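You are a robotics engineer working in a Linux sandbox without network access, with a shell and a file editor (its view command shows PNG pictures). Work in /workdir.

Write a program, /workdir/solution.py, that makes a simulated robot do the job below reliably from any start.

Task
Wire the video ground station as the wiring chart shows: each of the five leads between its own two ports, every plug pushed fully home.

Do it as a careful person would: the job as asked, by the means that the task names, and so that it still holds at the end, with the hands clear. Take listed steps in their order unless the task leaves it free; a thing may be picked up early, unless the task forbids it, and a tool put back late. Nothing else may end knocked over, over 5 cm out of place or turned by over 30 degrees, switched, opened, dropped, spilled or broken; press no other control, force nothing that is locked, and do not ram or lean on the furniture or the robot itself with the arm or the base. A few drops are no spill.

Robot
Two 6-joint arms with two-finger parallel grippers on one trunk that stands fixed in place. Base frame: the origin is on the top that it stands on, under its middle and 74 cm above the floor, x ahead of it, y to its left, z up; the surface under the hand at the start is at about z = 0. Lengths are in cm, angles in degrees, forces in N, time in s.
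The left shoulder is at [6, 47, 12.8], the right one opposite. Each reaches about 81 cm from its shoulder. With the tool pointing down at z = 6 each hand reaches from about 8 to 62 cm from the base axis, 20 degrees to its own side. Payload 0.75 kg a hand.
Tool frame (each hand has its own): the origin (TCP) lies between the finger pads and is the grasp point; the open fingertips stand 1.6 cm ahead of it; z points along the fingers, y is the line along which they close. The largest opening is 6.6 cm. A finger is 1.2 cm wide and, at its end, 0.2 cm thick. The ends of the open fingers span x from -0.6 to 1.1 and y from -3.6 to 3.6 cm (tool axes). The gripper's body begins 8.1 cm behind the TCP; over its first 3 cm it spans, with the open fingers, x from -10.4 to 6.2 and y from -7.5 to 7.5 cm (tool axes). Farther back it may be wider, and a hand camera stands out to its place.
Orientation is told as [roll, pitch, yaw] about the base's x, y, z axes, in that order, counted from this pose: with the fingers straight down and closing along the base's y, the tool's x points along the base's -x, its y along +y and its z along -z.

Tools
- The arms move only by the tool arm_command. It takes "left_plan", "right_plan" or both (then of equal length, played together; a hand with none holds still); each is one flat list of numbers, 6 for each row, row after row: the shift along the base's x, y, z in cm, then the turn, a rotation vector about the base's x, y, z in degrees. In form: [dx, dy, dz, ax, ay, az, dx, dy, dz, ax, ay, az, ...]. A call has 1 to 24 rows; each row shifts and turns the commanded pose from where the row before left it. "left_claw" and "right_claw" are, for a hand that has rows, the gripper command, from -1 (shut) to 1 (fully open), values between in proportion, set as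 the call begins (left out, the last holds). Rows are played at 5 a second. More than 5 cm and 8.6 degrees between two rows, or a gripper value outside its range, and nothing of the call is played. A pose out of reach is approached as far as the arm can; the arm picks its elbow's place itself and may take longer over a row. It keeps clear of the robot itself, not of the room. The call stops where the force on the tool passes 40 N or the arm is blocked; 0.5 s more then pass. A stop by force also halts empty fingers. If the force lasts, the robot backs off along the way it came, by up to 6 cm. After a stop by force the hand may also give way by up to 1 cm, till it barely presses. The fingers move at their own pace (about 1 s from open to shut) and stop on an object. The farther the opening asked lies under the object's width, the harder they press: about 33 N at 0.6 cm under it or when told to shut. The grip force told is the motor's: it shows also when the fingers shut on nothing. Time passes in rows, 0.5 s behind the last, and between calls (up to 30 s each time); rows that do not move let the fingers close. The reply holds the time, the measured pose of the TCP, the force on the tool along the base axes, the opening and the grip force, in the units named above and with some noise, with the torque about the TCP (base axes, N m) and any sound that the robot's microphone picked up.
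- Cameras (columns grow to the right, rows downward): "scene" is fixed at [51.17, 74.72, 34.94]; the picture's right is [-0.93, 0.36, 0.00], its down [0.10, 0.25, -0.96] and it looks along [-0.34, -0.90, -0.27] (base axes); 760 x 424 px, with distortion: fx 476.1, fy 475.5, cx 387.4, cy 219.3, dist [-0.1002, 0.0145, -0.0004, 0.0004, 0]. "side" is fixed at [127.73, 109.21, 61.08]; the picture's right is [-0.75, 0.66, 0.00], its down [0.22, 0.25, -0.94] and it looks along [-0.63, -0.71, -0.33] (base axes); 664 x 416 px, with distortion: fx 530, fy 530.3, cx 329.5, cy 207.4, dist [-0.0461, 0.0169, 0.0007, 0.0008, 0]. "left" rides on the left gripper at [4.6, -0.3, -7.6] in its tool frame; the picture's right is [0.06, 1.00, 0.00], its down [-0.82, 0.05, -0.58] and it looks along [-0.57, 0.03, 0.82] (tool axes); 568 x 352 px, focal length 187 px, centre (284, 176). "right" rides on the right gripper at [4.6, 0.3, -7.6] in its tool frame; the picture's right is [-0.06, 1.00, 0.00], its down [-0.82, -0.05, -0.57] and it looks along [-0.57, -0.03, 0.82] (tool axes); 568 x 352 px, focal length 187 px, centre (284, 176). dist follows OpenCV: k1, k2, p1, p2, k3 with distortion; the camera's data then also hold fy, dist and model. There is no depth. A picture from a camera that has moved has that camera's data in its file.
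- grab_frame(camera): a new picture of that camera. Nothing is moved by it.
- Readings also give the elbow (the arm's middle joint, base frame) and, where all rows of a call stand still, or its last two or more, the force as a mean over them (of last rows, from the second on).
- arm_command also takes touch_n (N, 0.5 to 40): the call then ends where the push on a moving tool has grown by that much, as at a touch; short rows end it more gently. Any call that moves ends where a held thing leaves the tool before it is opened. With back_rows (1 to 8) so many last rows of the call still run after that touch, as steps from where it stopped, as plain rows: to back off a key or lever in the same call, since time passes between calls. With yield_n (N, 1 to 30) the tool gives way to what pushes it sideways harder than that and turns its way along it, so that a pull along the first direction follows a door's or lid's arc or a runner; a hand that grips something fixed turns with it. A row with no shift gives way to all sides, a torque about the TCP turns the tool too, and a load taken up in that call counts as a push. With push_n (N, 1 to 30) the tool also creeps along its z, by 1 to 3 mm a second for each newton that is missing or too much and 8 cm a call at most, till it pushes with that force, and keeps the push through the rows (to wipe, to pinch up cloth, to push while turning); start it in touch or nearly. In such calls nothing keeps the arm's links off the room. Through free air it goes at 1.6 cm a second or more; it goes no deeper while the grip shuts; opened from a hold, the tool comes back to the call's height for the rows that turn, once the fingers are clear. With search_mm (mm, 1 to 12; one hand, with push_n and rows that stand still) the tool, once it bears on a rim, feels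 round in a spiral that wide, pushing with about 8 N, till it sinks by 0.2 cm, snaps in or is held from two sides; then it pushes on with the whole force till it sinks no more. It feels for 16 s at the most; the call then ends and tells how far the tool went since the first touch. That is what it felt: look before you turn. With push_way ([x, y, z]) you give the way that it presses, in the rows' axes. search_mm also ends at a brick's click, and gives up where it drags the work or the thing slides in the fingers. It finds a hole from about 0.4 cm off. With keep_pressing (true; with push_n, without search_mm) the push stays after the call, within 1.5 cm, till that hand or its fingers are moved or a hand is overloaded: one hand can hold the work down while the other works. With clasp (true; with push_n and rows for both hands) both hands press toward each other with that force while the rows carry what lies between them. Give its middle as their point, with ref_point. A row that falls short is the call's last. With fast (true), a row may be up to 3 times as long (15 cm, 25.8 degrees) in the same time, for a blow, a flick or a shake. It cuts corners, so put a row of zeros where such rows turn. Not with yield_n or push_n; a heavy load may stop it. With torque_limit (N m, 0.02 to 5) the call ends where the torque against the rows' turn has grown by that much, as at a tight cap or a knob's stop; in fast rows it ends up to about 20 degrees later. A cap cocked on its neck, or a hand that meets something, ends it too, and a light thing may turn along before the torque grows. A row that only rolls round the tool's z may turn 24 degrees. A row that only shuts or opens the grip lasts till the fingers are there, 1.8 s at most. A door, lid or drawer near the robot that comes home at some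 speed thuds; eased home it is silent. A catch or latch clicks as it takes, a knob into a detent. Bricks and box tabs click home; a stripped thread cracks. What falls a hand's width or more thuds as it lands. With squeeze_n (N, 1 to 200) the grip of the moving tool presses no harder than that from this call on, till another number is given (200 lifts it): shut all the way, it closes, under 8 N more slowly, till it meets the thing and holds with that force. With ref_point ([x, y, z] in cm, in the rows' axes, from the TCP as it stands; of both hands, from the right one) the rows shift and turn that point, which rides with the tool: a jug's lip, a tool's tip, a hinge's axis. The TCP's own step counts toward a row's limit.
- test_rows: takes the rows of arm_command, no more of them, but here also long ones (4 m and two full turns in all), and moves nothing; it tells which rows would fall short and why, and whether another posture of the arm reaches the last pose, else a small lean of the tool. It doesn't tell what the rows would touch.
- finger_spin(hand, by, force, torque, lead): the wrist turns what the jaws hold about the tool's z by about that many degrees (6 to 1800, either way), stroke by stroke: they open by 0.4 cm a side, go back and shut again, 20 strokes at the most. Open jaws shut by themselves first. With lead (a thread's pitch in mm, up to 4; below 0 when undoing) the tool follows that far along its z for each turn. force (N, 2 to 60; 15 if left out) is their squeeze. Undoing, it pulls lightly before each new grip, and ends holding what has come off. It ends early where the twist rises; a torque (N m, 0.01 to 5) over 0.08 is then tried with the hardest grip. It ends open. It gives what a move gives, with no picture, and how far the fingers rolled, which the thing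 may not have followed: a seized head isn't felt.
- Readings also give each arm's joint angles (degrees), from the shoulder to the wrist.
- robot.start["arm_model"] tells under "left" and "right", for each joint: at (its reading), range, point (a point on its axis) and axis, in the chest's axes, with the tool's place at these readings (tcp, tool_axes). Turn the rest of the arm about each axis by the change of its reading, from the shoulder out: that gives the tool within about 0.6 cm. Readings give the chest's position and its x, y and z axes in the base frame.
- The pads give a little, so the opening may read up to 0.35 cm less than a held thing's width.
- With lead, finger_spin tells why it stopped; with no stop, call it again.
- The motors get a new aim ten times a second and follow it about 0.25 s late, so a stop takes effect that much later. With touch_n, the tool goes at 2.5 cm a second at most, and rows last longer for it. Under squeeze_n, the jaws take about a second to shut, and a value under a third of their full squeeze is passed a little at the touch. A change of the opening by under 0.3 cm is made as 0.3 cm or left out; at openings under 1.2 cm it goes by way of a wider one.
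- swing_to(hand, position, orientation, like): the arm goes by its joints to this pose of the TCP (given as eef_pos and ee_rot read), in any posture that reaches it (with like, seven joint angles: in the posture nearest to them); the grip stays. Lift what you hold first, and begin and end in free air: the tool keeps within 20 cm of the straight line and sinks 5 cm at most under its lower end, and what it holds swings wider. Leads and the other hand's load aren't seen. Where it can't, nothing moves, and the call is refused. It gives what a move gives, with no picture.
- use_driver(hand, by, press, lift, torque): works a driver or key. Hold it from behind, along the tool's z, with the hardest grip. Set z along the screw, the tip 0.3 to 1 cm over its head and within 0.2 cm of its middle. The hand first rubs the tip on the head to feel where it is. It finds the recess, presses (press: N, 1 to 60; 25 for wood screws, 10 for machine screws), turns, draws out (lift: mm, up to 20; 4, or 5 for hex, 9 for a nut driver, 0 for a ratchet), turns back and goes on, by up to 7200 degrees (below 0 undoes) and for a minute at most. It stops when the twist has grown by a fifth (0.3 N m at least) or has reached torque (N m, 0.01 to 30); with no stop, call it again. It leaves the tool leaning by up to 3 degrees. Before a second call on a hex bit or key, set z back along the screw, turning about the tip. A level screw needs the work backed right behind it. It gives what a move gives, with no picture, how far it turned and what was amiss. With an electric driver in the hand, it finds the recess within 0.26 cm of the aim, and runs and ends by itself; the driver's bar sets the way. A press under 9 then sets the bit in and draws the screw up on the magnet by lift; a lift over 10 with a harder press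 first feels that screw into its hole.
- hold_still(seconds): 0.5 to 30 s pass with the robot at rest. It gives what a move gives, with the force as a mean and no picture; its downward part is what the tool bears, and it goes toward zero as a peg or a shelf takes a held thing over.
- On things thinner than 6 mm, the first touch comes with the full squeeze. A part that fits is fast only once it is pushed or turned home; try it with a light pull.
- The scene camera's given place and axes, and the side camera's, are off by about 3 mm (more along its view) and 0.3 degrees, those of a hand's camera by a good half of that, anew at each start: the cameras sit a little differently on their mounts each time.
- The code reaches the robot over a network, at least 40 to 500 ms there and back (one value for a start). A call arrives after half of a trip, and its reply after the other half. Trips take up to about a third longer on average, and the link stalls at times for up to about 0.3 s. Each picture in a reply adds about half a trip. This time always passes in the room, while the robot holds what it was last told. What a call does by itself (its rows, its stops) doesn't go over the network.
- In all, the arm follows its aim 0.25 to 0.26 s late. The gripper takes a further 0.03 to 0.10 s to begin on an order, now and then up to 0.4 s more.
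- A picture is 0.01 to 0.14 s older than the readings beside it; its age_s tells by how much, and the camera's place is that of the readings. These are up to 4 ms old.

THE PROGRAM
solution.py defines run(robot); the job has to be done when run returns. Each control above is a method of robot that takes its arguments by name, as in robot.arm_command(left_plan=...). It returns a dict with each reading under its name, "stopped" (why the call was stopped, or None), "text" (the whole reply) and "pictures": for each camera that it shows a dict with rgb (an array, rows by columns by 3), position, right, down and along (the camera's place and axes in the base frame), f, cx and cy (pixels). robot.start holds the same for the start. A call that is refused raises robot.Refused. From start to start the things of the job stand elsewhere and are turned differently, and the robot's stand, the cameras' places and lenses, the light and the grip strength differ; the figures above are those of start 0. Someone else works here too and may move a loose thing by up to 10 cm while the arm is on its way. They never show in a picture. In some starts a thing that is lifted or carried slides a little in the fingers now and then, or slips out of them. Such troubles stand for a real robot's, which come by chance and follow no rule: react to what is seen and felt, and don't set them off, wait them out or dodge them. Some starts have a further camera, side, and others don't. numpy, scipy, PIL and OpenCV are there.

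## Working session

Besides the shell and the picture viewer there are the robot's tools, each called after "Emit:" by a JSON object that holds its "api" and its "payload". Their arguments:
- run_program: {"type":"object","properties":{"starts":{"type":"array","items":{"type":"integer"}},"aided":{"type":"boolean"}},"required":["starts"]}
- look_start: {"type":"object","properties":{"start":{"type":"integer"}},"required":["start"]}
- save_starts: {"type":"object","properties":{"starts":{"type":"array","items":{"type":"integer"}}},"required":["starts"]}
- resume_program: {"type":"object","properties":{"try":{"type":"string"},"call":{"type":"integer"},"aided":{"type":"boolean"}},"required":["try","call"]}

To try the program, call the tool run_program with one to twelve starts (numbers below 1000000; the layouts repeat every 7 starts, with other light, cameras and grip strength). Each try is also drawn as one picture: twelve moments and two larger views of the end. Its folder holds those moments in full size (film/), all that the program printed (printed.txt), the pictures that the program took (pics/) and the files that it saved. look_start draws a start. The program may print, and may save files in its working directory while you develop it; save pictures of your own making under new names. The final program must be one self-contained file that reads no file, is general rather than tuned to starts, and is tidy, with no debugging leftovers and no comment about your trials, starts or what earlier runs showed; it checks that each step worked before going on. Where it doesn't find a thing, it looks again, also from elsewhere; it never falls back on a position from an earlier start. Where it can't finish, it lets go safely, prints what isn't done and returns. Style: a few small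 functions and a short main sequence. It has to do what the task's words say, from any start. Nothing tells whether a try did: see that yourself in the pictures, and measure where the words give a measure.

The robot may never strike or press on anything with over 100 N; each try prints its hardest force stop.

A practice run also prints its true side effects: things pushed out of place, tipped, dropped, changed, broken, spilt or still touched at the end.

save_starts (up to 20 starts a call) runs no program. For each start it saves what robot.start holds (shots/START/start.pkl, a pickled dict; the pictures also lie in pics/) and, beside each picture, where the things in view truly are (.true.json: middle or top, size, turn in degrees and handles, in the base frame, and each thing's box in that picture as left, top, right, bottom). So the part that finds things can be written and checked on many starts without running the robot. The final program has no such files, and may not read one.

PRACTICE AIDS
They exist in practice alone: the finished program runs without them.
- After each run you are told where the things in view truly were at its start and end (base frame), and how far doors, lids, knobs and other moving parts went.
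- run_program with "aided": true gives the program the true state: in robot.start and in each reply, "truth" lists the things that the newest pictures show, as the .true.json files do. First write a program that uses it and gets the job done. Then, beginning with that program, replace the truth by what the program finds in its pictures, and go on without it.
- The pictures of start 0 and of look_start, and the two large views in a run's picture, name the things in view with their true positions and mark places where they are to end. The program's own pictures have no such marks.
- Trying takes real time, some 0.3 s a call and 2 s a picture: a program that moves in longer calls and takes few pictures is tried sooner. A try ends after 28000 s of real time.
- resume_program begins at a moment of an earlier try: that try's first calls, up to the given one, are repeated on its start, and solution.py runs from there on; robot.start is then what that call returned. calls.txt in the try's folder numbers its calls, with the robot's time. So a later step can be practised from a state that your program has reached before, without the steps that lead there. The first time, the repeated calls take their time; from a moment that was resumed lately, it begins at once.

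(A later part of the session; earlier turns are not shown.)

Emit:
{"api": "run_program", "payload": {"starts": [7,8,9,10,11,12,13], "aided": true}}

```text
start 7: the program ran to its end; ended at 1048 s after 850 calls; force stops 0; side effects: station yellow lead a is still touched; picture: runs/010_start7/film.png
truly, at the start (base frame, cm): blue lead middle [30.3, -34.7, 0.3]; blue plug middle [19.2, -34.2, 0.6], turned 71.0 degrees; blue plug middle [21.2, -28.3, 0.6], turned 71.0 degrees; red lead middle [41.6, -6.5, -0.1]; red plug middle [30.6, -8.9, 0.7], turned 85.0 degrees; red plug middle [31.5, -0.6, 1.0], turned 74.0 degrees; white lead middle [33.2, -4.2, 0.2]; white plug middle [22.2, -4.8, 0.5], turned 78.0 degrees; white plug middle [23.4, 1.2, 0.5], turned 75.0 degrees; yellow lead middle [31.0, 12.8, 0.3]; yellow plug middle [20.1, 9.4, 0.6], turned 92.0 degrees; yellow plug middle [20.0, 15.6, 0.6], turned 92.0 degrees; green lead middle [38.6, 25.2, 0.2]; green plug middle [29.5, 18.8, 0.6], turned 109.0 degrees; green plug middle [27.5, 24.7, 0.6], turned 109.0 degrees
truly, at the end (base frame, cm): blue lead middle [24.4, -18.1, 2.0]; blue plug middle [14.0, -23.9, 3.7], turned 90.0 degrees; blue plug middle [14.0, -12.1, 3.6], turned 90.0 degrees; red lead middle [23.7, -8.9, 1.8]; red plug middle [13.9, -18.9, 3.6], turned 91.0 degrees; red plug middle [13.9, 1.2, 3.6], turned 89.0 degrees; white lead middle [21.2, -1.2, 2.2]; white plug middle [14.0, -7.7, 3.6], turned 90.0 degrees; white plug middle [14.0, 5.4, 3.5], turned 90.0 degrees; yellow lead middle [26.6, 2.5, 1.0]; yellow plug middle [14.3, -3.6, 3.5], turned 89.0 degrees; yellow plug middle [19.7, 15.3, 0.6], turned 49.0 degrees; green lead middle [24.3, 16.2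, 1.8]; green plug middle [13.9, 9.6, 3.6], turned 90.0 degrees; green plug middle [13.9, 22.9, 3.6], turned 90.0 degrees; wiring chart middle [-20.2, 0.8, 13.3], turned 84.0 degrees
#383 yellow lead, recorder IN: the plug lies out of reach
#852 call cap

start 8: the program ran to its end; ended at 907 s after 850 calls; force stops 0; side effects: none; picture: runs/010_start8/film.png
truly, at the start (base frame, cm): blue lead middle [32.2, -22.7, 0.4]; blue plug middle [22.5, -29.2, 0.6], turned 109.0 degrees; blue plug middle [21.7, -22.9, 0.6], turned 111.0 degrees; red lead middle [29.5, -14.7, 0.3]; red plug middle [19.9, -18.1, 0.7], turned 90.0 degrees; red plug middle [17.7, -12.7, 0.6], turned 94.0 degrees; white lead middle [30.7, -2.3, 0.2]; white plug middle [20.8, -7.3, 0.5], turned 100.0 degrees; white plug middle [19.7, -1.2, 0.5], turned 100.0 degrees; yellow lead middle [30.4, 13.5, 0.3]; yellow plug middle [20.5, 8.5, 0.6], turned 106.0 degrees; yellow plug middle [18.8, 14.4, 0.6], turned 106.0 degrees; green lead middle [36.6, 22.4, 0.2]; green plug middle [26.6, 17.4, 0.6], turned 100.0 degrees; green plug middle [25.5, 23.5, 0.6], turned 100.0 degrees
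truly, at the end (base frame, cm): blue lead middle [23.9, -16.3, 2.1]; blue plug middle [14.0, -23.9, 3.6], turned 90.0 degrees; blue plug middle [14.0, -12.1, 3.7], turned 90.0 degrees; red lead middle [23.0, -7.7, 1.8]; red plug middle [13.9, -18.9, 3.6], turned 91.0 degrees; red plug middle [13.9, 1.2, 3.6], turned 89.0 degrees; white lead middle [24.3, -1.1, 1.7]; white plug middle [14.0, -7.7, 3.6], turned 91.0 degrees; white plug middle [14.0, 5.4, 3.6], turned 90.0 degrees; yellow lead middle [23.9, 4.8, 2.0]; yellow plug middle [13.7, -3.6, 3.6], turned 90.0 degrees; yellow plug middle [13.7, 14.5, 3.6], turned 90.0 degrees; green lead middle [24.3, 16.2, 1.8]; green plug middle [13.9, 9.6, 3.6], turned 91.0 degrees; green plug middle [13.9, 22.9, 3.6], turned 90.0 degrees
#114 white lead, recorder 5 V: the plug has shifted in the fingers
#422 yellow lead, recorder IN: the fingers did not close on the plug alone
#456 yellow lead, recorder IN: the fingers did not close on the plug alone
#851 call cap

start 9: the program ran to its end; ended at 851 s after 692 calls; force stops 0; side effects: none; picture: runs/010_start9/film.png
truly, at the start (base frame, cm): blue lead middle [34.3, -25.0, 0.4]; blue plug middle [26.4, -31.1, 0.6], turned 107.0 degrees; blue plug middle [22.1, -25.6, 0.6], turned 99.0 degrees; red lead middle [33.8, -21.8, 0.3]; red plug middle [22.9, -19.3, 0.6], turned 61.0 degrees; red plug middle [26.0, -13.9, 0.6], turned 60.0 degrees; white lead middle [31.6, 1.0, 0.2]; white plug middle [21.7, -4.1, 0.5], turned 101.0 degrees; white plug middle [20.5, 2.0, 0.5], turned 101.0 degrees; yellow lead middle [29.2, 14.7, 0.3]; yellow plug middle [19.0, 9.7, 0.6], turned 100.0 degrees; yellow plug middle [17.9, 15.8, 0.6], turned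 100.0 degrees; green lead middle [30.0, 33.0, 0.3]; green plug middle [22.1, 25.2, 0.6], turned 118.0 degrees; green plug middle [19.1, 30.7, 0.6], turned 118.0 degrees
truly, at the end (base frame, cm): blue lead middle [28.4, -19.2, 0.8]; blue plug middle [26.2, -30.8, 0.6], turned 144.0 degrees; blue plug middle [16.7, -23.3, 1.0], turned 131.0 degrees; red lead middle [23.7, -9.1, 1.9]; red plug middle [13.9, -18.9, 3.6], turned 90.0 degrees; red plug middle [13.9, 1.2, 3.6], turned 89.0 degrees; white lead middle [24.3, -1.3, 1.7]; white plug middle [14.0, -7.7, 3.6], turned 90.0 degrees; white plug middle [14.0, 5.4, 3.6], turned 90.0 degrees; yellow lead middle [23.9, 5.3, 1.9]; yellow plug middle [13.7, -3.6, 3.6], turned 90.0 degrees; yellow plug middle [13.7, 14.5, 3.6], turned 90.0 degrees; green lead middle [24.3, 16.2, 1.8]; green plug middle [13.9, 9.6, 3.6], turned 90.0 degrees; green plug middle [13.9, 22.9, 3.6], turned 90.0 degrees
#314 blue lead, recorder OUT: the plug lies out of reach
#322 blue lead, recorder OUT: the plug lies out of reach
#330 blue lead, recorder OUT: the plug lies out of reach
#338 blue lead, recorder OUT: the plug lies out of reach
#346 blue lead, recorder OUT: the plug lies out of reach
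#354 blue lead, recorder OUT: the plug lies out of reach
#362 blue lead, recorder OUT: the plug lies out of reach
#613 blue lead, recorder OUT: the plug lies out of reach
#621 blue lead, recorder OUT: the plug lies out of reach
#629 blue lead, recorder OUT: the plug lies out of reach
#637 blue lead, recorder OUT: the plug lies out of reach
#645 blue lead, recorder OUT: the plug lies out of reach
#653 blue lead, recorder OUT: the plug lies out of reach
#661 blue lead, recorder OUT: the plug lies out of reach
#692 Not pushed home: recorder OUT, monitor VIDEO

start 10: the program ran to its end; ended at 766 s after 546 calls; force stops 0; side effects: none; picture: runs/010_start10/film.png
truly, at the start (base frame, cm): blue lead middle [27.0, -32.2, 0.3]; blue plug middle [16.2, -34.5, 0.6], turned 86.0 degrees; blue plug middle [16.6, -28.3, 0.6], turned 86.0 degrees; red lead middle [28.6, -11.8, 0.3]; red plug middle [19.6, -17.4, 0.6], turned 114.0 degrees; red plug middle [17.1, -11.8, 0.6], turned 114.0 degrees; white lead middle [33.9, -3.2, 0.2]; white plug middle [23.4, -7.1, 0.5], turned 94.0 degrees; white plug middle [23.0, -0.9, 0.5], turned 94.0 degrees; yellow lead middle [31.4, 8.1, 0.3]; yellow plug middle [20.1, 7.8, 0.6], turned 76.0 degrees; yellow plug middle [21.6, 13.8, 0.6], turned 76.0 degrees; green lead middle [31.3, 25.9, 0.3]; green plug middle [22.8, 18.6, 0.6], turned 114.0 degrees; green plug middle [20.2, 24.3, 0.6], turned 114.0 degrees
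truly, at the end (base frame, cm): blue lead middle [24.4, -18.1, 1.9]; blue plug middle [14.0, -24.0, 3.7], turned 88.0 degrees; blue plug middle [14.0, -12.1, 3.6], turned 90.0 degrees; red lead middle [23.6, -9.5, 1.9]; red plug middle [13.9, -18.9, 3.6], turned 90.0 degrees; red plug middle [13.9, 1.2, 3.6], turned 89.0 degrees; white lead middle [24.3, -1.1, 1.7]; white plug middle [14.0, -7.7, 3.6], turned 91.0 degrees; white plug middle [14.0, 5.4, 3.6], turned 90.0 degrees; yellow lead middle [23.9, 5.3, 1.9]; yellow plug middle [13.7, -3.6, 3.6], turned 90.0 degrees; yellow plug middle [13.7, 14.5, 3.6], turned 90.0 degrees; green lead middle [24.3, 16.2, 1.8]; green plug middle [13.9, 9.6, 3.6], turned 91.0 degrees; green plug middle [13.9, 22.9, 3.6], turned 90.0 degrees
#546 All five leads are wired.

start 11: the program ran to its end; ended at 792 s after 708 calls; force stops 0; side effects: none; picture: runs/010_start11/film.png
truly, at the start (base frame, cm): blue lead middle [28.8, -26.5, 0.3]; blue plug middle [17.7, -27.3, 0.6], turned 78.0 degrees; blue plug middle [18.9, -21.3, 0.6], turned 78.0 degrees; red lead middle [35.3, -11.0, 0.3]; red plug middle [26.9, -18.3, 0.6], turned 114.0 degrees; red plug middle [24.3, -12.6, 0.6], turned 114.0 degrees; white lead middle [31.7, 2.5, 0.2]; white plug middle [24.1, -5.6, 0.5], turned 121.0 degrees; white plug middle [21.0, -0.3, 0.5], turned 121.0 degrees; yellow lead middle [34.2, 13.9, 0.3]; yellow plug middle [25.2, 6.9, 0.6], turned 112.0 degrees; yellow plug middle [22.9, 12.7, 0.6], turned 112.0 degrees; green lead middle [27.9, 26.7, 0.3]; green plug middle [16.9, 25.3, 0.6], turned 81.0 degrees; green plug middle [17.8, 31.4, 0.6], turned 81.0 degrees
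truly, at the end (base frame, cm): blue lead middle [24.4, -18.0, 1.8]; blue plug middle [14.0, -23.9, 3.6], turned 90.0 degrees; blue plug middle [14.0, -12.1, 3.6], turned 90.0 degrees; red lead middle [23.7, -9.0, 1.9]; red plug middle [13.9, -18.9, 3.6], turned 90.0 degrees; red plug middle [13.9, 1.2, 3.6], turned 89.0 degrees; white lead middle [24.3, -1.3, 1.7]; white plug middle [14.0, -7.7, 3.6], turned 91.0 degrees; white plug middle [14.0, 5.4, 3.6], turned 90.0 degrees; yellow lead middle [24.0, 5.4, 1.9]; yellow plug middle [13.7, -3.6, 3.6], turned 90.0 degrees; yellow plug middle [13.7, 14.5, 3.6], turned 90.0 degrees; green lead middle [24.3, 16.2, 1.8]; green plug middle [14.0, 9.6, 3.7], turned 90.0 degrees; green plug middle [13.9, 22.9, 3.6], turned 90.0 degrees
#407 yellow lead, recorder IN: the plug needs another hold
#708 All five leads are wired.

start 12: the program ran to its end; ended at 894 s after 850 calls; force stops 0; side effects: none; picture: runs/010_start12/film.png
truly, at the start (base frame, cm): blue lead middle [36.5, -25.1, 0.2]; blue plug middle [25.8, -28.2, 0.6], turned 90.0 degrees; blue plug middle [25.8, -22.0, 0.6], turned 90.0 degrees; red lead middle [34.7, -11.9, 0.4]; red plug middle [25.0, -17.6, 0.6], turned 108.0 degrees; red plug middle [23.7, -12.0, 0.7], turned 104.0 degrees; white lead middle [27.9, -4.7, 0.2]; white plug middle [17.0, -2.8, 0.5], turned 63.0 degrees; white plug middle [19.6, 2.9, 0.5], turned 63.0 degrees; yellow lead middle [34.3, 13.8, 0.3]; yellow plug middle [23.8, 9.4, 0.6], turned 96.0 degrees; yellow plug middle [23.1, 15.6, 0.6], turned 96.0 degrees; green lead middle [29.4, 29.6, 0.3]; green plug middle [19.0, 25.6, 0.6], turned 94.0 degrees; green plug middle [18.5, 31.8,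 0.6], turned 94.0 degrees
truly, at the end (base frame, cm): blue lead middle [24.4, -17.9, 1.9]; blue plug middle [14.0, -23.9, 3.7], turned 90.0 degrees; blue plug middle [14.0, -12.1, 3.6], turned 89.0 degrees; red lead middle [23.7, -9.0, 1.9]; red plug middle [13.9, -18.9, 3.6], turned 91.0 degrees; red plug middle [14.0, 1.2, 3.6], turned 89.0 degrees; white lead middle [24.3, -1.2, 1.7]; white plug middle [14.0, -7.7, 3.6], turned 90.0 degrees; white plug middle [14.0, 5.4, 3.6], turned 90.0 degrees; yellow lead middle [27.2, 1.4, 1.2]; yellow plug middle [13.7, -3.6, 3.6], turned 90.0 degrees; yellow plug middle [22.8, 15.1, 0.6], turned 36.0 degrees; green lead middle [25.2, 17.5, 1.1]; green plug middle [14.0, 9.6, 3.7], turned 90.0 degrees; green plug middle [18.2, 31.0, 0.6], turned 43.0 degrees
#404 blue lead, monitor VIDEO: the plug has shifted in the fingers
#852 call cap

start 13: the program ran to its end; ended at 1137 s after 850 calls; force stops 0; side effects: station green lead a is still touched; picture: runs/010_start13/film.png
truly, at the start (base frame, cm): blue lead middle [30.1, -25.7, 0.3]; blue plug middle [19.8, -29.7, 0.6], turned 96.0 degrees; blue plug middle [19.1, -23.5, 0.6], turned 93.0 degrees; red lead middle [28.1, -16.5, 0.3]; red plug middle [17.2, -19.3, 0.6], turned 87.0 degrees; red plug middle [17.6, -13.1, 0.6], turned 87.0 degrees; white lead middle [28.0, 0.0, 0.3]; white plug middle [16.9, -3.1, 0.5], turned 91.0 degrees; white plug middle [17.8, 3.2, 0.5], turned 91.0 degrees; yellow lead middle [31.3, 8.8, 0.4]; yellow plug middle [20.1, 10.2, 0.6], turned 66.0 degrees; yellow plug middle [22.3, 15.9, 0.6], turned 67.0 degrees; green lead middle [33.3, 22.6, 0.3]; green plug middle [22.2, 21.3, 0.6], turned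 80.0 degrees; green plug middle [23.2, 27.4, 0.6], turned 80.0 degrees
truly, at the end (base frame, cm): blue lead middle [24.4, -18.1, 1.9]; blue plug middle [14.0, -23.9, 3.6], turned 90.0 degrees; blue plug middle [14.0, -12.1, 3.6], turned 90.0 degrees; red lead middle [23.7, -9.2, 1.7]; red plug middle [13.9, -18.9, 3.6], turned 91.0 degrees; red plug middle [14.0, 1.1, 3.6], turned 88.0 degrees; white lead middle [22.6, -3.8, 2.1]; white plug middle [14.0, -7.7, 3.6], turned 90.0 degrees; white plug middle [14.0, 5.4, 3.6], turned 90.0 degrees; yellow lead middle [23.8, 4.5, 2.2]; yellow plug middle [13.7, -3.6, 3.6], turned 90.0 degrees; yellow plug middle [13.7, 14.5, 3.6], turned 90.0 degrees; green lead middle [27.8, 14.4, 1.2]; green plug middle [14.4, 9.6, 3.8], turned 90.0 degrees; green plug middle [22.9, 27.1, 0.6], turned 47.0 degrees; wiring chart middle [-16.3, -1.2, 13.3], turned 91.0 degrees
#109 white lead, recorder 5 V: the plug has shifted in the fingers
#249 white lead, recorder 5 V: the plug has shifted in the fingers
#852 call cap
```

```bash
cd /workdir; python leans.py 010_start7 010_start8 010_start9 010_start10 2>&1 | grep -v "out of reach" | cut -c1-190
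```

```text
== 010_start7
white hub 5           l #53 s4 n=16 in[-0.04  0.08] end[ 0.50 -0.02  0.06] F[ 2 -4  2]  28.00 False sto [0.52 0.01 0.08] d=[ 0.03 -0.03  0.02] yaw 180.0 pitch 0
white hub 5           l #82 s5 n=16 in[-0.02  0.04] end[1.00 0.00 0.11] F[-1 -5  2]  28.00 True stop  d=[-0.   -0.06  0.02] yaw 180.0 pitch 2
white recorder 5      r #131 s5 n=13 in[ 0.01 -0.05] end[1.42 0.00 0.20] F[-2 -4 -1]  28.00 True stop  d=[-0.06 -0.04  0.01] yaw 180.0 pitch 0
red monitor 12        r #183 s7 n=13 in[ 0.09 -0.02] end[ 1.11 -0.00  0.09] F[18  9 -9]  14.00 True None  d=[-0.04  0.    0.01] yaw 180.0 pitch 0
red hub 12            r #244 s8 n=13 in[-0.02 -0.01] end[ 0.96 -0.04  0.03] F[18 10 -6]  16.00 True None  d=[-0.06  0.   -0.1 ] yaw 182.0 pitch 0
blue recorder OUT     r #290 s5 n=15 in[ 0.01 -0.02] end[1.06 0.07 0.07] F[ 0  0 -2]  28.00 True stop  d=[-0.11 -0.03 -0.04] yaw 181.0 pitch 0
blue monitor VIDEO    r #339 s6 n=14 in[0.05 0.05] end[1.21 0.03 0.21] F[ 30  13 -10]  28.00 True None  d=[-0.03 -0.06 -0.05] yaw 180.0 pitch 0
yellow recorder IN    r #428 s6 n=16 in[-0.03 -0.07] end[1.10 0.02 0.04] F[-1 -2 -2]  28.00 False sto [1.05 0.02 0.06] d=[-0.01 -0.06  0.01] yaw 181.0 pitch 0
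yellow recorder IN    r #465 s0 n=13 in[0.01 0.14] end[ 0.91 -0.04  0.08] F[-1  0  0]  28.00 False sto [ 0.92 -0.04  0.08] d=[ 0.01 -0.08  0.03] yaw 179.0 pitch 0
yellow recorder IN    r #500 s0 n=13 in[0.00 0.16] end[ 0.94 -0.03  0.10] F[-2 -1  0]  28.00 False sto [ 0.95 -0.02  0.08] d=[-0.03 -0.05 -0.03] yaw 179.0 pitch -1
yellow recorder IN    r #536 s0 n=13 in[0.01 0.15] end[ 0.84 -0.03  0.08] F[-2 -3 -1]  28.00 False sto [0.90 0.00 0.07] d=[ 0.03 -0.04  0.06] yaw 180.0 pitch -1
yellow recorder IN    r #572 s0 n=13 in[0.01 0.12] end[ 0.89 -0.01  0.08] F[-1 -2  0]  28.00 False sto [0.89 0.00 0.06] d=[-0.06 -0.05  0.07] yaw 180.0 pitch -1
yellow recorder IN    r #607 s0 n=13 in[0.01 0.12] end[ 0.83 -0.00  0.09] F[-1 -2 -1]  28.00 False sto [ 0.86 -0.00  0.07] d=[-0.03 -0.05  0.07] yaw 180.0 pitch -2
green hub 9           l #661 s6 n=15 in[0.04 0.03] end[ 1.06 -0.12 -0.06] F[ 16  -1 -10]  14.00 True None  d=[-0.15 -0.04 -0.01] yaw 180.0 pitch -2
green receiver 9      l #715 s6 n=12 in[-0.04  0.02] end[ 0.98 -0.16  0.02] F[18 -2 -6]  14.00 True None  d=[0.04 0.01 0.06] yaw 180.0 pitch 0
yellow recorder IN    r #771 s0 n=13 in[0.02 0.14] end[ 0.88 -0.03  0.09] F[ 0 -1  0]  28.00 False sto [ 0.81 -0.01  0.16] d=[-0.06 -0.05  0.05] yaw 180.0 pitch -1
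yellow recorder IN    r #806 s0 n=13 in[0.00 0.14] end[ 0.78 -0.05  0.05] F[-1 -2 -1]  28.00 False sto [ 0.83 -0.02  0.08] d=[-0.01 -0.08  0.07] yaw 179.0 pitch -1
      PRINT call cap
== 010_start8
white hub 5           l #55 s5 n=16 in[0.05 0.10] end[ 1.00 -0.00  0.15] F[ 1 -6  0]  28.00 True stop  d=[ 0.02 -0.07  0.18] yaw 180.0 pitch -1
      PRINT white lead, recorder 5 V: the plug has shifted in the fingers
white recorder 5      r #146 s4 n=15 in[-0.04  0.03] end[0.92 0.06 0.15] F[-2 -4  1]  28.00 True stop  d=[-0.06 -0.    0.05] yaw 180.0 pitch 0
red hub 12            r #192 s4 n=12 in[ 0.05 -0.04] end[ 1.01  0.02 -0.01] F[19  9 -9]  16.00 True None  d=[-0.05 -0.04  0.06] yaw 180.0 pitch 0
red monitor 12        r #240 s5 n=13 in[0.08 0.05] end[1.01 0.01 0.03] F[19 10 -3]  14.00 True None  d=[-0.06 -0.07  0.04] yaw 180.0 pitch 1
blue recorder OUT     r #289 s6 n=15 in[-0.00  0.01] end[1.00 0.00 0.11] F[-1  0 -1]  28.00 True stop  d=[-0.07 -0.05 -0.02] yaw 180.0 pitch 1
blue monitor VIDEO    r #341 s7 n=12 in[0.11 0.07] end[ 0.95 -0.00  0.06] F[17  2 -7]  14.00 True None  d=[-0.05 -0.02 -0.02] yaw 180.0 pitch 1
      PRINT yellow lead, recorder IN: the fingers did not close on the plug alone
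      PRINT yellow lead, recorder IN: the fingers did not close on the plug alone
yellow recorder IN    l #506 s8 n=14 in[-0.04  0.03] end[ 1.45 -0.00  0.10] F[16 -6 -6]  16.00 True None  d=[ 0.05 -0.07  0.04] yaw 179.0 pitch 0
yellow receiver VIDEO l #566 s5 n=15 in[-0.01  0.05] end[ 1.45 -0.07  0.06] F[20 -5 -4]  16.00 True None  d=[-0.06 -0.05  0.05] yaw 180.0 pitch 0
green hub 9           l #668 s5 n=13 in[-0.01  0.03] end[ 1.08 -0.08  0.03] F[20 -7 -7]  16.00 True None  d=[-0.12 -0.08 -0.01] yaw 181.0 pitch 0
green receiver 9      l #717 s7 n=13 in[-0.05  0.06] end[ 1.00 -0.05  0.09] F[18 -7 -5]  14.00 True None  d=[-0.03 -0.04  0.04] yaw 180.0 pitch 0
      PRINT call cap
== 010_start9
white recorder 5      r #53 s5 n=15 in[0.04 0.01] end[1.05 0.01 0.10] F[0 3 1]  28.00 True stop  d=[ 0.02 -0.02 -0.01] yaw 180.0 pitch 0
white hub 5           l #103 s7 n=14 in[-0.01  0.06] end[ 0.54 -0.02  0.05] F[ 1 -1  0]  28.00 False sto [ 0.54 -0.03  0.04] d=[-0.01 -0.08 -0.01] yaw 180.0 pitch 0
white hub 5           l #129 s4 n=14 in[0.04 0.05] end[ 0.54 -0.04  0.07] F[-1  1  0]  28.00 False sto [ 0.53 -0.03  0.04] d=[ 0.   -0.02  0.06] yaw 180.0 pitch 1
white hub 5           l #154 s4 n=16 in[ 0.01 -0.01] end[ 0.59 -0.05  0.05] F[ 0  1 -1]  28.00 False sto [ 0.53 -0.01  0.00] d=[-0.07 -0.04  0.02] yaw 181.0 pitch 1
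white hub 5           l #189 s7 n=13 in[-0.04 -0.01] end[1.01 0.01 0.15] F[20 -8  0]  18.00 True None  d=[-0.01 -0.02  0.02] yaw 180.0 pitch 0
red hub 12            r #244 s9 n=13 in[0.02 0.06] end[0.92 0.08 0.08] F[17  3 -6]  16.00 True None  d=[-0.   -0.05  0.07] yaw 181.0 pitch -3
red monitor 12        r #291 s6 n=11 in[-0.01  0.09] end[0.97 0.04 0.09] F[17  8 -3]  14.00 True None  d=[-0.05  0.01  0.02] yaw 180.0 pitch 3
yellow recorder IN    r #409 s6 n=17 in[ 0.13 -0.03] end[1.69 0.00 0.11] F[-1  2 -1]  28.00 True stop  d=[-0.13 -0.02  0.06] yaw 180.0 pitch 3
yellow receiver VIDEO l #458 s6 n=19 in[-0.03  0.05] end[ 1.54 -0.01  0.25] F[29 -9 -3]  28.00 True None  d=[ 0.03  0.01 -0.03] yaw 179.0 pitch -3
green hub 9           l #508 s4 n=13 in[-0.12  0.03] end[1.04 0.00 0.04] F[18 -8 -7]  16.00 True None  d=[-0.05 -0.04  0.03] yaw 180.0 pitch 0
green receiver 9      l #564 s6 n=12 in[-0.04  0.10] end[ 0.97 -0.00  0.13] F[18 -8  0]  12.00 True None  d=[-0.06 -0.02 -0.03] yaw 181.0 pitch 0
      PRINT Not pushed home: recorder OUT, monitor VIDEO
== 010_start10
white hub 5           l #56 s6 n=14 in[0.00 0.03] end[ 1.63 -0.02  0.20] F[-3  4  1]  28.00 True stop  d=[-0.05 -0.04  0.05] yaw 180.0 pitch 0
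white recorder 5      r #103 s7 n=14 in[0.00 0.07] end[1.04 0.04 0.11] F[-1  0 -2]  28.00 True stop  d=[ 0.   -0.04 -0.  ] yaw 180.0 pitch 0
red hub 12            r #147 s4 n=15 in[-0.01  0.03] end[ 1.02 -0.04  0.00] F[20 12 -6]  16.00 True None  d=[-0.06 -0.06  0.06] yaw 180.0 pitch 0
red monitor 12        r #195 s5 n=14 in[0.07 0.08] end[ 1.02 -0.01  0.03] F[20 10 -9]  16.00 True None  d=[-0.01 -0.06  0.01] yaw 180.0 pitch 1
blue recorder OUT     r #239 s4 n=14 in[-0.05  0.10] end[ 0.98 -0.01  0.01] F[22  8 -9]  18.00 True None  d=[-0.03 -0.04  0.03] yaw 180.0 pitch 0
blue monitor VIDEO    r #285 s4 n=13 in[0.08 0.05] end[0.90 0.05 0.09] F[22  8 -7]  18.00 True None  d=[-0.06 -0.05  0.02] yaw 179.0 pitch 0
yellow recorder IN    r #330 s4 n=14 in[ 0.10 -0.06] end[ 1.37 -0.02 -0.02] F[21 12 -5]  16.00 True None  d=[ 0.04 -0.    0.02] yaw 180.0 pitch 0
yellow receiver VIDEO l #376 s4 n=16 in[-0.06  0.02] end[ 1.05 -0.05  0.11] F[-2  4 -2]  28.00 False sto [0.92 0.03 0.05] d=[-0.04 -0.07  0.01] yaw 181.0 pitch 0
yellow receiver VIDEO l #413 s0 n=13 in[-0.07  0.11] end[ 1.45 -0.15  0.13] F[-2  4 -2]  28.00 True stop  d=[0.21 0.03 0.21] yaw 178.0 pitch -2
green hub 9           l #458 s4 n=14 in[ 0.00 -0.09] end[1.06 0.12 0.03] F[ 17 -11 -10]  16.00 True None  d=[-0.02 -0.07 -0.  ] yaw 180.0 pitch 0
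green receiver 9      l #506 s6 n=12 in[0.04 0.09] end[1.09 0.07 0.07] F[ 17 -11  -6]  14.00 True None  d=[-0.03 -0.06 -0.03] yaw 180.0 pitch 0
      PRINT All five leads are wired.
```

```bash
cd /workdir && python leans.py 010_start11 010_start12 010_start13 2>&1 | cut -c1-190
```

```text
== 010_start11
white hub 5           l #52 s4 n=13 in[-0.04  0.03] end[ 0.56 -0.07  0.14] F[-1  2 -1]  28.00 False sto [ 0.55  0.01 -0.03] d=[ 0.01 -0.09 -0.03] yaw 180.0 pitch 0
white hub 5           l #77 s4 n=13 in[ 0.04 -0.00] end[1.02 0.02 0.01] F[19 -8 -6]  16.00 True None  d=[-0.02 -0.08  0.02] yaw 180.0 pitch 0
white recorder 5      r #123 s4 n=13 in[-0.05 -0.09] end[0.96 0.03 0.13] F[ 0 -1  0]  28.00 True stop  d=[-0.05 -0.06  0.04] yaw 180.0 pitch 0
red hub 12            r #174 s7 n=14 in[0.11 0.08] end[ 1.07 -0.01 -0.01] F[19 13 -6]  16.00 True None  d=[-0.12 -0.04  0.02] yaw 180.0 pitch 0
red monitor 12        r #244 s5 n=13 in[0.03 0.01] end[1.01 0.01 0.04] F[ 19   8 -11]  16.00 True None  d=[-0.06 -0.04 -0.02] yaw 180.0 pitch 0
blue recorder OUT     r #292 s7 n=13 in[-0.00  0.02] end[0.95 0.00 0.01] F[18  9 -8]  16.00 True None  d=[-0.08 -0.07  0.02] yaw 180.0 pitch 0
blue monitor VIDEO    r #336 s4 n=11 in[0.02 0.05] end[0.94 0.07 0.03] F[16  4 -6]  14.00 True None  d=[-0.03 -0.04 -0.02] yaw 180.0 pitch 0
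      PRINT yellow lead, recorder IN: the plug needs another hold
yellow receiver VIDEO l #438 s6 n=16 in[-0.10  0.02] end[ 1.49 -0.03  0.11] F[ 2 -3  1]  28.00 True stop  d=[-0.02 -0.02 -0.01] yaw 180.0 pitch 1
yellow recorder IN    r #491 s8 n=14 in[-0.04 -0.01] end[1.31 0.06 0.02] F[20  7 -4]  18.00 True None  d=[ 0.15 -0.02  0.09] yaw 180.0 pitch 1
green hub 9           l #539 s7 n=10 in[-0.09  0.06] end[ 0.06 -0.07  0.08] F[16 -7 -2]  14.00 False Non [ 0.13 -0.23  0.29] d=[-0.09 -0.08  0.05] yaw 180.0 pitch 0
green hub 9           l #560 s4 n=15 in[-0.02 -0.01] end[0.91 0.02 0.26] F[-2  1  2]  28.00 False sto [ 0.57 -0.04 -0.05] d=[-0.1  -0.1   0.06] yaw 180.0 pitch -4
green hub 9           l #587 s5 n=14 in[-0.08  0.02] end[ 0.31 -0.10  0.08] F[ 2 -2  0]  28.00 False sto [ 0.07 -0.08  0.18] d=[-0.32 -0.07  0.12] yaw 181.0 pitch -7
green hub 9           l #613 s6 n=22 in[0.02 0.02] end[ 1.15 -0.02  0.18] F[20 -8  2]  16.00 True None  d=[-0.42 -0.1   0.17] yaw 180.0 pitch -2
green receiver 9      l #669 s5 n=12 in[-0.15  0.03] end[ 1.05 -0.00  0.05] F[18 -7 -5]  14.00 True None  d=[-0.06  0.02  0.03] yaw 180.0 pitch 0
      PRINT All five leads are wired.
== 010_start12
white recorder 5      r #51 s4 n=13 in[-0.05  0.02] end[0.93 0.13 0.05] F[18  0 -4]  16.00 True None  d=[-0.03 -0.    0.02] yaw 181.0 pitch 0
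white hub 5           l #100 s6 n=14 in[0.01 0.03] end[ 1.47 -0.04  0.28] F[ 0 -1  1]  28.00 True stop  d=[-0.03 -0.02  0.06] yaw 180.0 pitch 0
red hub 12            r #153 s9 n=16 in[ 0.00 -0.02] end[ 1.13 -0.04  0.04] F[2 9 0]  28.00 True stop  d=[ 0.   -0.02  0.1 ] yaw 180.0 pitch 2
red monitor 12        r #213 s12 n=13 in[-0.02 -0.01] end[ 1.00  0.11 -0.01] F[17  1 -5]  16.00 True None  d=[-0.09 -0.01  0.03] yaw 180.0 pitch -1
blue recorder OUT     r #263 s6 n=13 in[0.08 0.12] end[0.91 0.10 0.05] F[15 -6 -3]  16.00 True None  d=[-0.01 -0.04  0.01] yaw 180.0 pitch -1
blue monitor VIDEO    r #312 s4 n=16 in[0.14 0.11] end[0.05 0.20 0.12] F[16 -4  2]  14.00 False Non [0.12 0.03 0.33] d=[ 0.3  -0.03  0.04] yaw 178.0 pitch 8
blue monitor VIDEO    r #349 s10 n=14 in[-0.04 -0.02] end[-0.22  0.13  0.11] F[18 -1  2]  14.00 False Non [-0.15  0.12  0.19] d=[ 0.26 -0.06  0.05] yaw 179.0 pitch 8
blue monitor VIDEO    r #373 s5 n=13 in[ 0.13 -0.01] end[0.09 0.16 0.05] F[18 -2 -4]  14.00 False Non [0.08 0.02 0.36] d=[ 0.32 -0.02  0.04] yaw 179.0 pitch 8
      PRINT blue lead, monitor VIDEO: the plug has shifted in the fingers
blue monitor VIDEO    r #437 s6 n=13 in[-0.00  0.07] end[0.87 0.09 0.13] F[20  2 -6]  16.00 True None  d=[-0.08 -0.02  0.01] yaw 180.0 pitch 0
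yellow recorder IN    l #495 s4 n=15 in[ 0.03 -0.07] end[ 0.97 -0.01  0.07] F[ 1 -1  0]  18.00 False sto [ 1.00 -0.01  0.08] d=[-0.01 -0.08  0.02] yaw 180.0 pitch 0
yellow recorder IN    r #531 s0 n=14 in[-0.01  0.17] end[0.73 0.00 0.02] F[2 8 0]  18.00 False sto [0.73 0.01 0.21] d=[ 0.19 -0.08  0.23] yaw 181.0 pitch -1
yellow recorder IN    r #567 s0 n=13 in[-0.01  0.18] end[ 0.82 -0.05  0.06] F[3 8 1]  28.00 False sto [ 0.81 -0.05  0.09] d=[ 0.1  -0.    0.13] yaw 181.0 pitch -1
yellow recorder IN    r #604 s0 n=13 in[-0.01  0.16] end[ 0.80 -0.06  0.05] F[ 2  7 -1]  28.00 False sto [ 0.77 -0.06  0.08] d=[ 0.15 -0.03  0.15] yaw 180.0 pitch -1
yellow recorder IN    r #639 s0 n=14 in[0.01 0.16] end[ 0.79 -0.03  0.00] F[2 6 0]  18.00 False sto [ 0.73 -0.01  0.19] d=[ 0.13 -0.07  0.13] yaw 179.0 pitch -1
yellow recorder IN    r #676 s0 n=13 in[-0.01  0.17] end[ 0.79 -0.07  0.03] F[3 8 0]  28.00 False sto [ 0.71 -0.01  0.19] d=[ 0.04 -0.05  0.13] yaw 180.0 pitch -1
yellow recorder IN    r #712 s0 n=13 in[-0.01  0.17] end[ 0.76 -0.04  0.03] F[1 7 0]  28.00 False sto [ 0.67 -0.00  0.19] d=[ 0.11 -0.07  0.13] yaw 179.0 pitch -2
yellow recorder IN    r #759 s7 n=16 in[-0.02 -0.06] end[1.24 0.16 0.09] F[17 -6  1]  16.00 True None  d=[ 0.13 -0.02  0.24] yaw 181.0 pitch -3
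green hub 9           l #811 s7 n=15 in[-0.02  0.02] end[1.16 0.05 0.16] F[-2  1 -2]  28.00 True stop  d=[-0.02 -0.03  0.05] yaw 180.0 pitch -4
      PRINT call cap
== 010_start13
white recorder 5      r #54 s4 n=15 in[-0.07 -0.01] end[0.99 0.11 0.26] F[-3 -6  0]  28.00 False sto [ 0.53  0.02 -0.59] d=[-0.03 -0.06  0.27] yaw 180.0 pitch 2
white recorder 5      r #76 s2 n=19 in[-0.07 -0.25] end[0.85 0.13 0.22] F[-1 -5 -1]  28.00 False sto  d=[-1.1   0.    0.45] yaw 177.0 pitch 3
      PRINT white lead, recorder 5 V: the plug has shifted in the fingers
white hub 5           l #149 s10 n=14 in[-0.05  0.05] end[ 0.91 -0.05  0.08] F[ 0 -3 -2]  28.00 True stop  d=[ 0.12 -0.    0.28] yaw 181.0 pitch -1
white recorder 5      r #196 s6 n=14 in[0.03 0.03] end[ 1.41 -0.02  0.27] F[-1 -4 -2]  28.00 False sto [ 0.65 -0.02 -0.44] d=[-0.12  0.    0.22] yaw 180.0 pitch 0
white recorder 5      r #222 s6 n=15 in[0.04 0.02] end[ 0.88 -0.01  0.33] F[-1 -4  0]  28.00 False sto  d=[-0.91 -0.01  0.45] yaw 181.0 pitch -3
      PRINT white lead, recorder 5 V: the plug has shifted in the fingers
white recorder 5      r #279 s5 n=14 in[0.01 0.02] end[ 1.02 -0.07  0.03] F[20 11 -8]  18.00 True None  d=[ 0.01 -0.   -0.02] yaw 180.0 pitch 0
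red hub 12            r #330 s6 n=15 in[0.01 0.05] end[1.05 0.03 0.07] F[-3 -7 -3]  28.00 True stop  d=[-0.01 -0.02  0.03] yaw 180.0 pitch 0
red monitor 12        r #381 s7 n=16 in[0.03 0.07] end[ 2.38 -0.10  0.41] F[25 14 -3]  28.00 True None  d=[-0.07 -0.07  0.  ] yaw 181.0 pitch 0
blue recorder OUT     r #432 s7 n=14 in[-0.10 -0.01] end[ 1.05 -0.04 -0.01] F[ 20  10 -10]  18.00 True None  d=[-0.04 -0.06 -0.  ] yaw 180.0 pitch 0
blue monitor VIDEO    r #478 s5 n=13 in[0.10 0.06] end[ 1.03 -0.03  0.07] F[19  9 -7]  16.00 True None  d=[-0.    0.01  0.01] yaw 180.0 pitch 0
yellow recorder IN    r #531 s5 n=16 in[0.01 0.00] end[0.71 0.00 0.15] F[-2 -3 -3]  28.00 False sto [ 0.60 -0.03 -0.01] d=[-0.13  0.   -0.02] yaw 179.0 pitch 4
yellow recorder IN    r #560 s4 n=17 in[0.06 0.04] end[1.08 0.02 0.03] F[-3 -4 -3]  28.00 False sto [ 1.02 -0.03  0.04] d=[-0.1  -0.01 -0.04] yaw 179.0 pitch 1
yellow recorder IN    r #598 s0 n=13 in[-0.01  0.12] end[0.89 0.01 0.05] F[-3 -6 -1]  28.00 False sto [ 0.92 -0.02  0.04] d=[ 0.04 -0.03  0.07] yaw 180.0 pitch 0
yellow recorder IN    r #634 s0 n=13 in[0.00 0.13] end[0.98 0.01 0.03] F[-2 -2 -1]  28.00 False sto [1.00 0.03 0.07] d=[-0.   -0.01  0.03] yaw 181.0 pitch 0
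yellow recorder IN    r #669 s0 n=13 in[-0.01  0.13] end[0.91 0.03 0.07] F[-3 -6  0]  28.00 False sto [0.94 0.03 0.07] d=[ 0.04 -0.07  0.04] yaw 181.0 pitch 0
yellow recorder IN    r #705 s0 n=13 in[-0.01  0.14] end[ 0.98 -0.03  0.07] F[-2 -4 -1]  28.00 False sto [ 1.00 -0.01  0.06] d=[-0.07 -0.03 -0.  ] yaw 180.0 pitch 0
yellow recorder IN    r #740 s0 n=13 in[-0.00  0.11] end[1.39 0.03 0.04] F[-4 -6 -2]  28.00 True stop  d=[ 0.06 -0.08  0.05] yaw 181.0 pitch -1
yellow receiver VIDEO l #786 s5 n=16 in[0.01 0.04] end[ 1.30 -0.09  0.12] F[ 31  -9 -11]  28.00 True None  d=[-0.03 -0.04  0.01] yaw 180.0 pitch -5
      PRINT call cap
```

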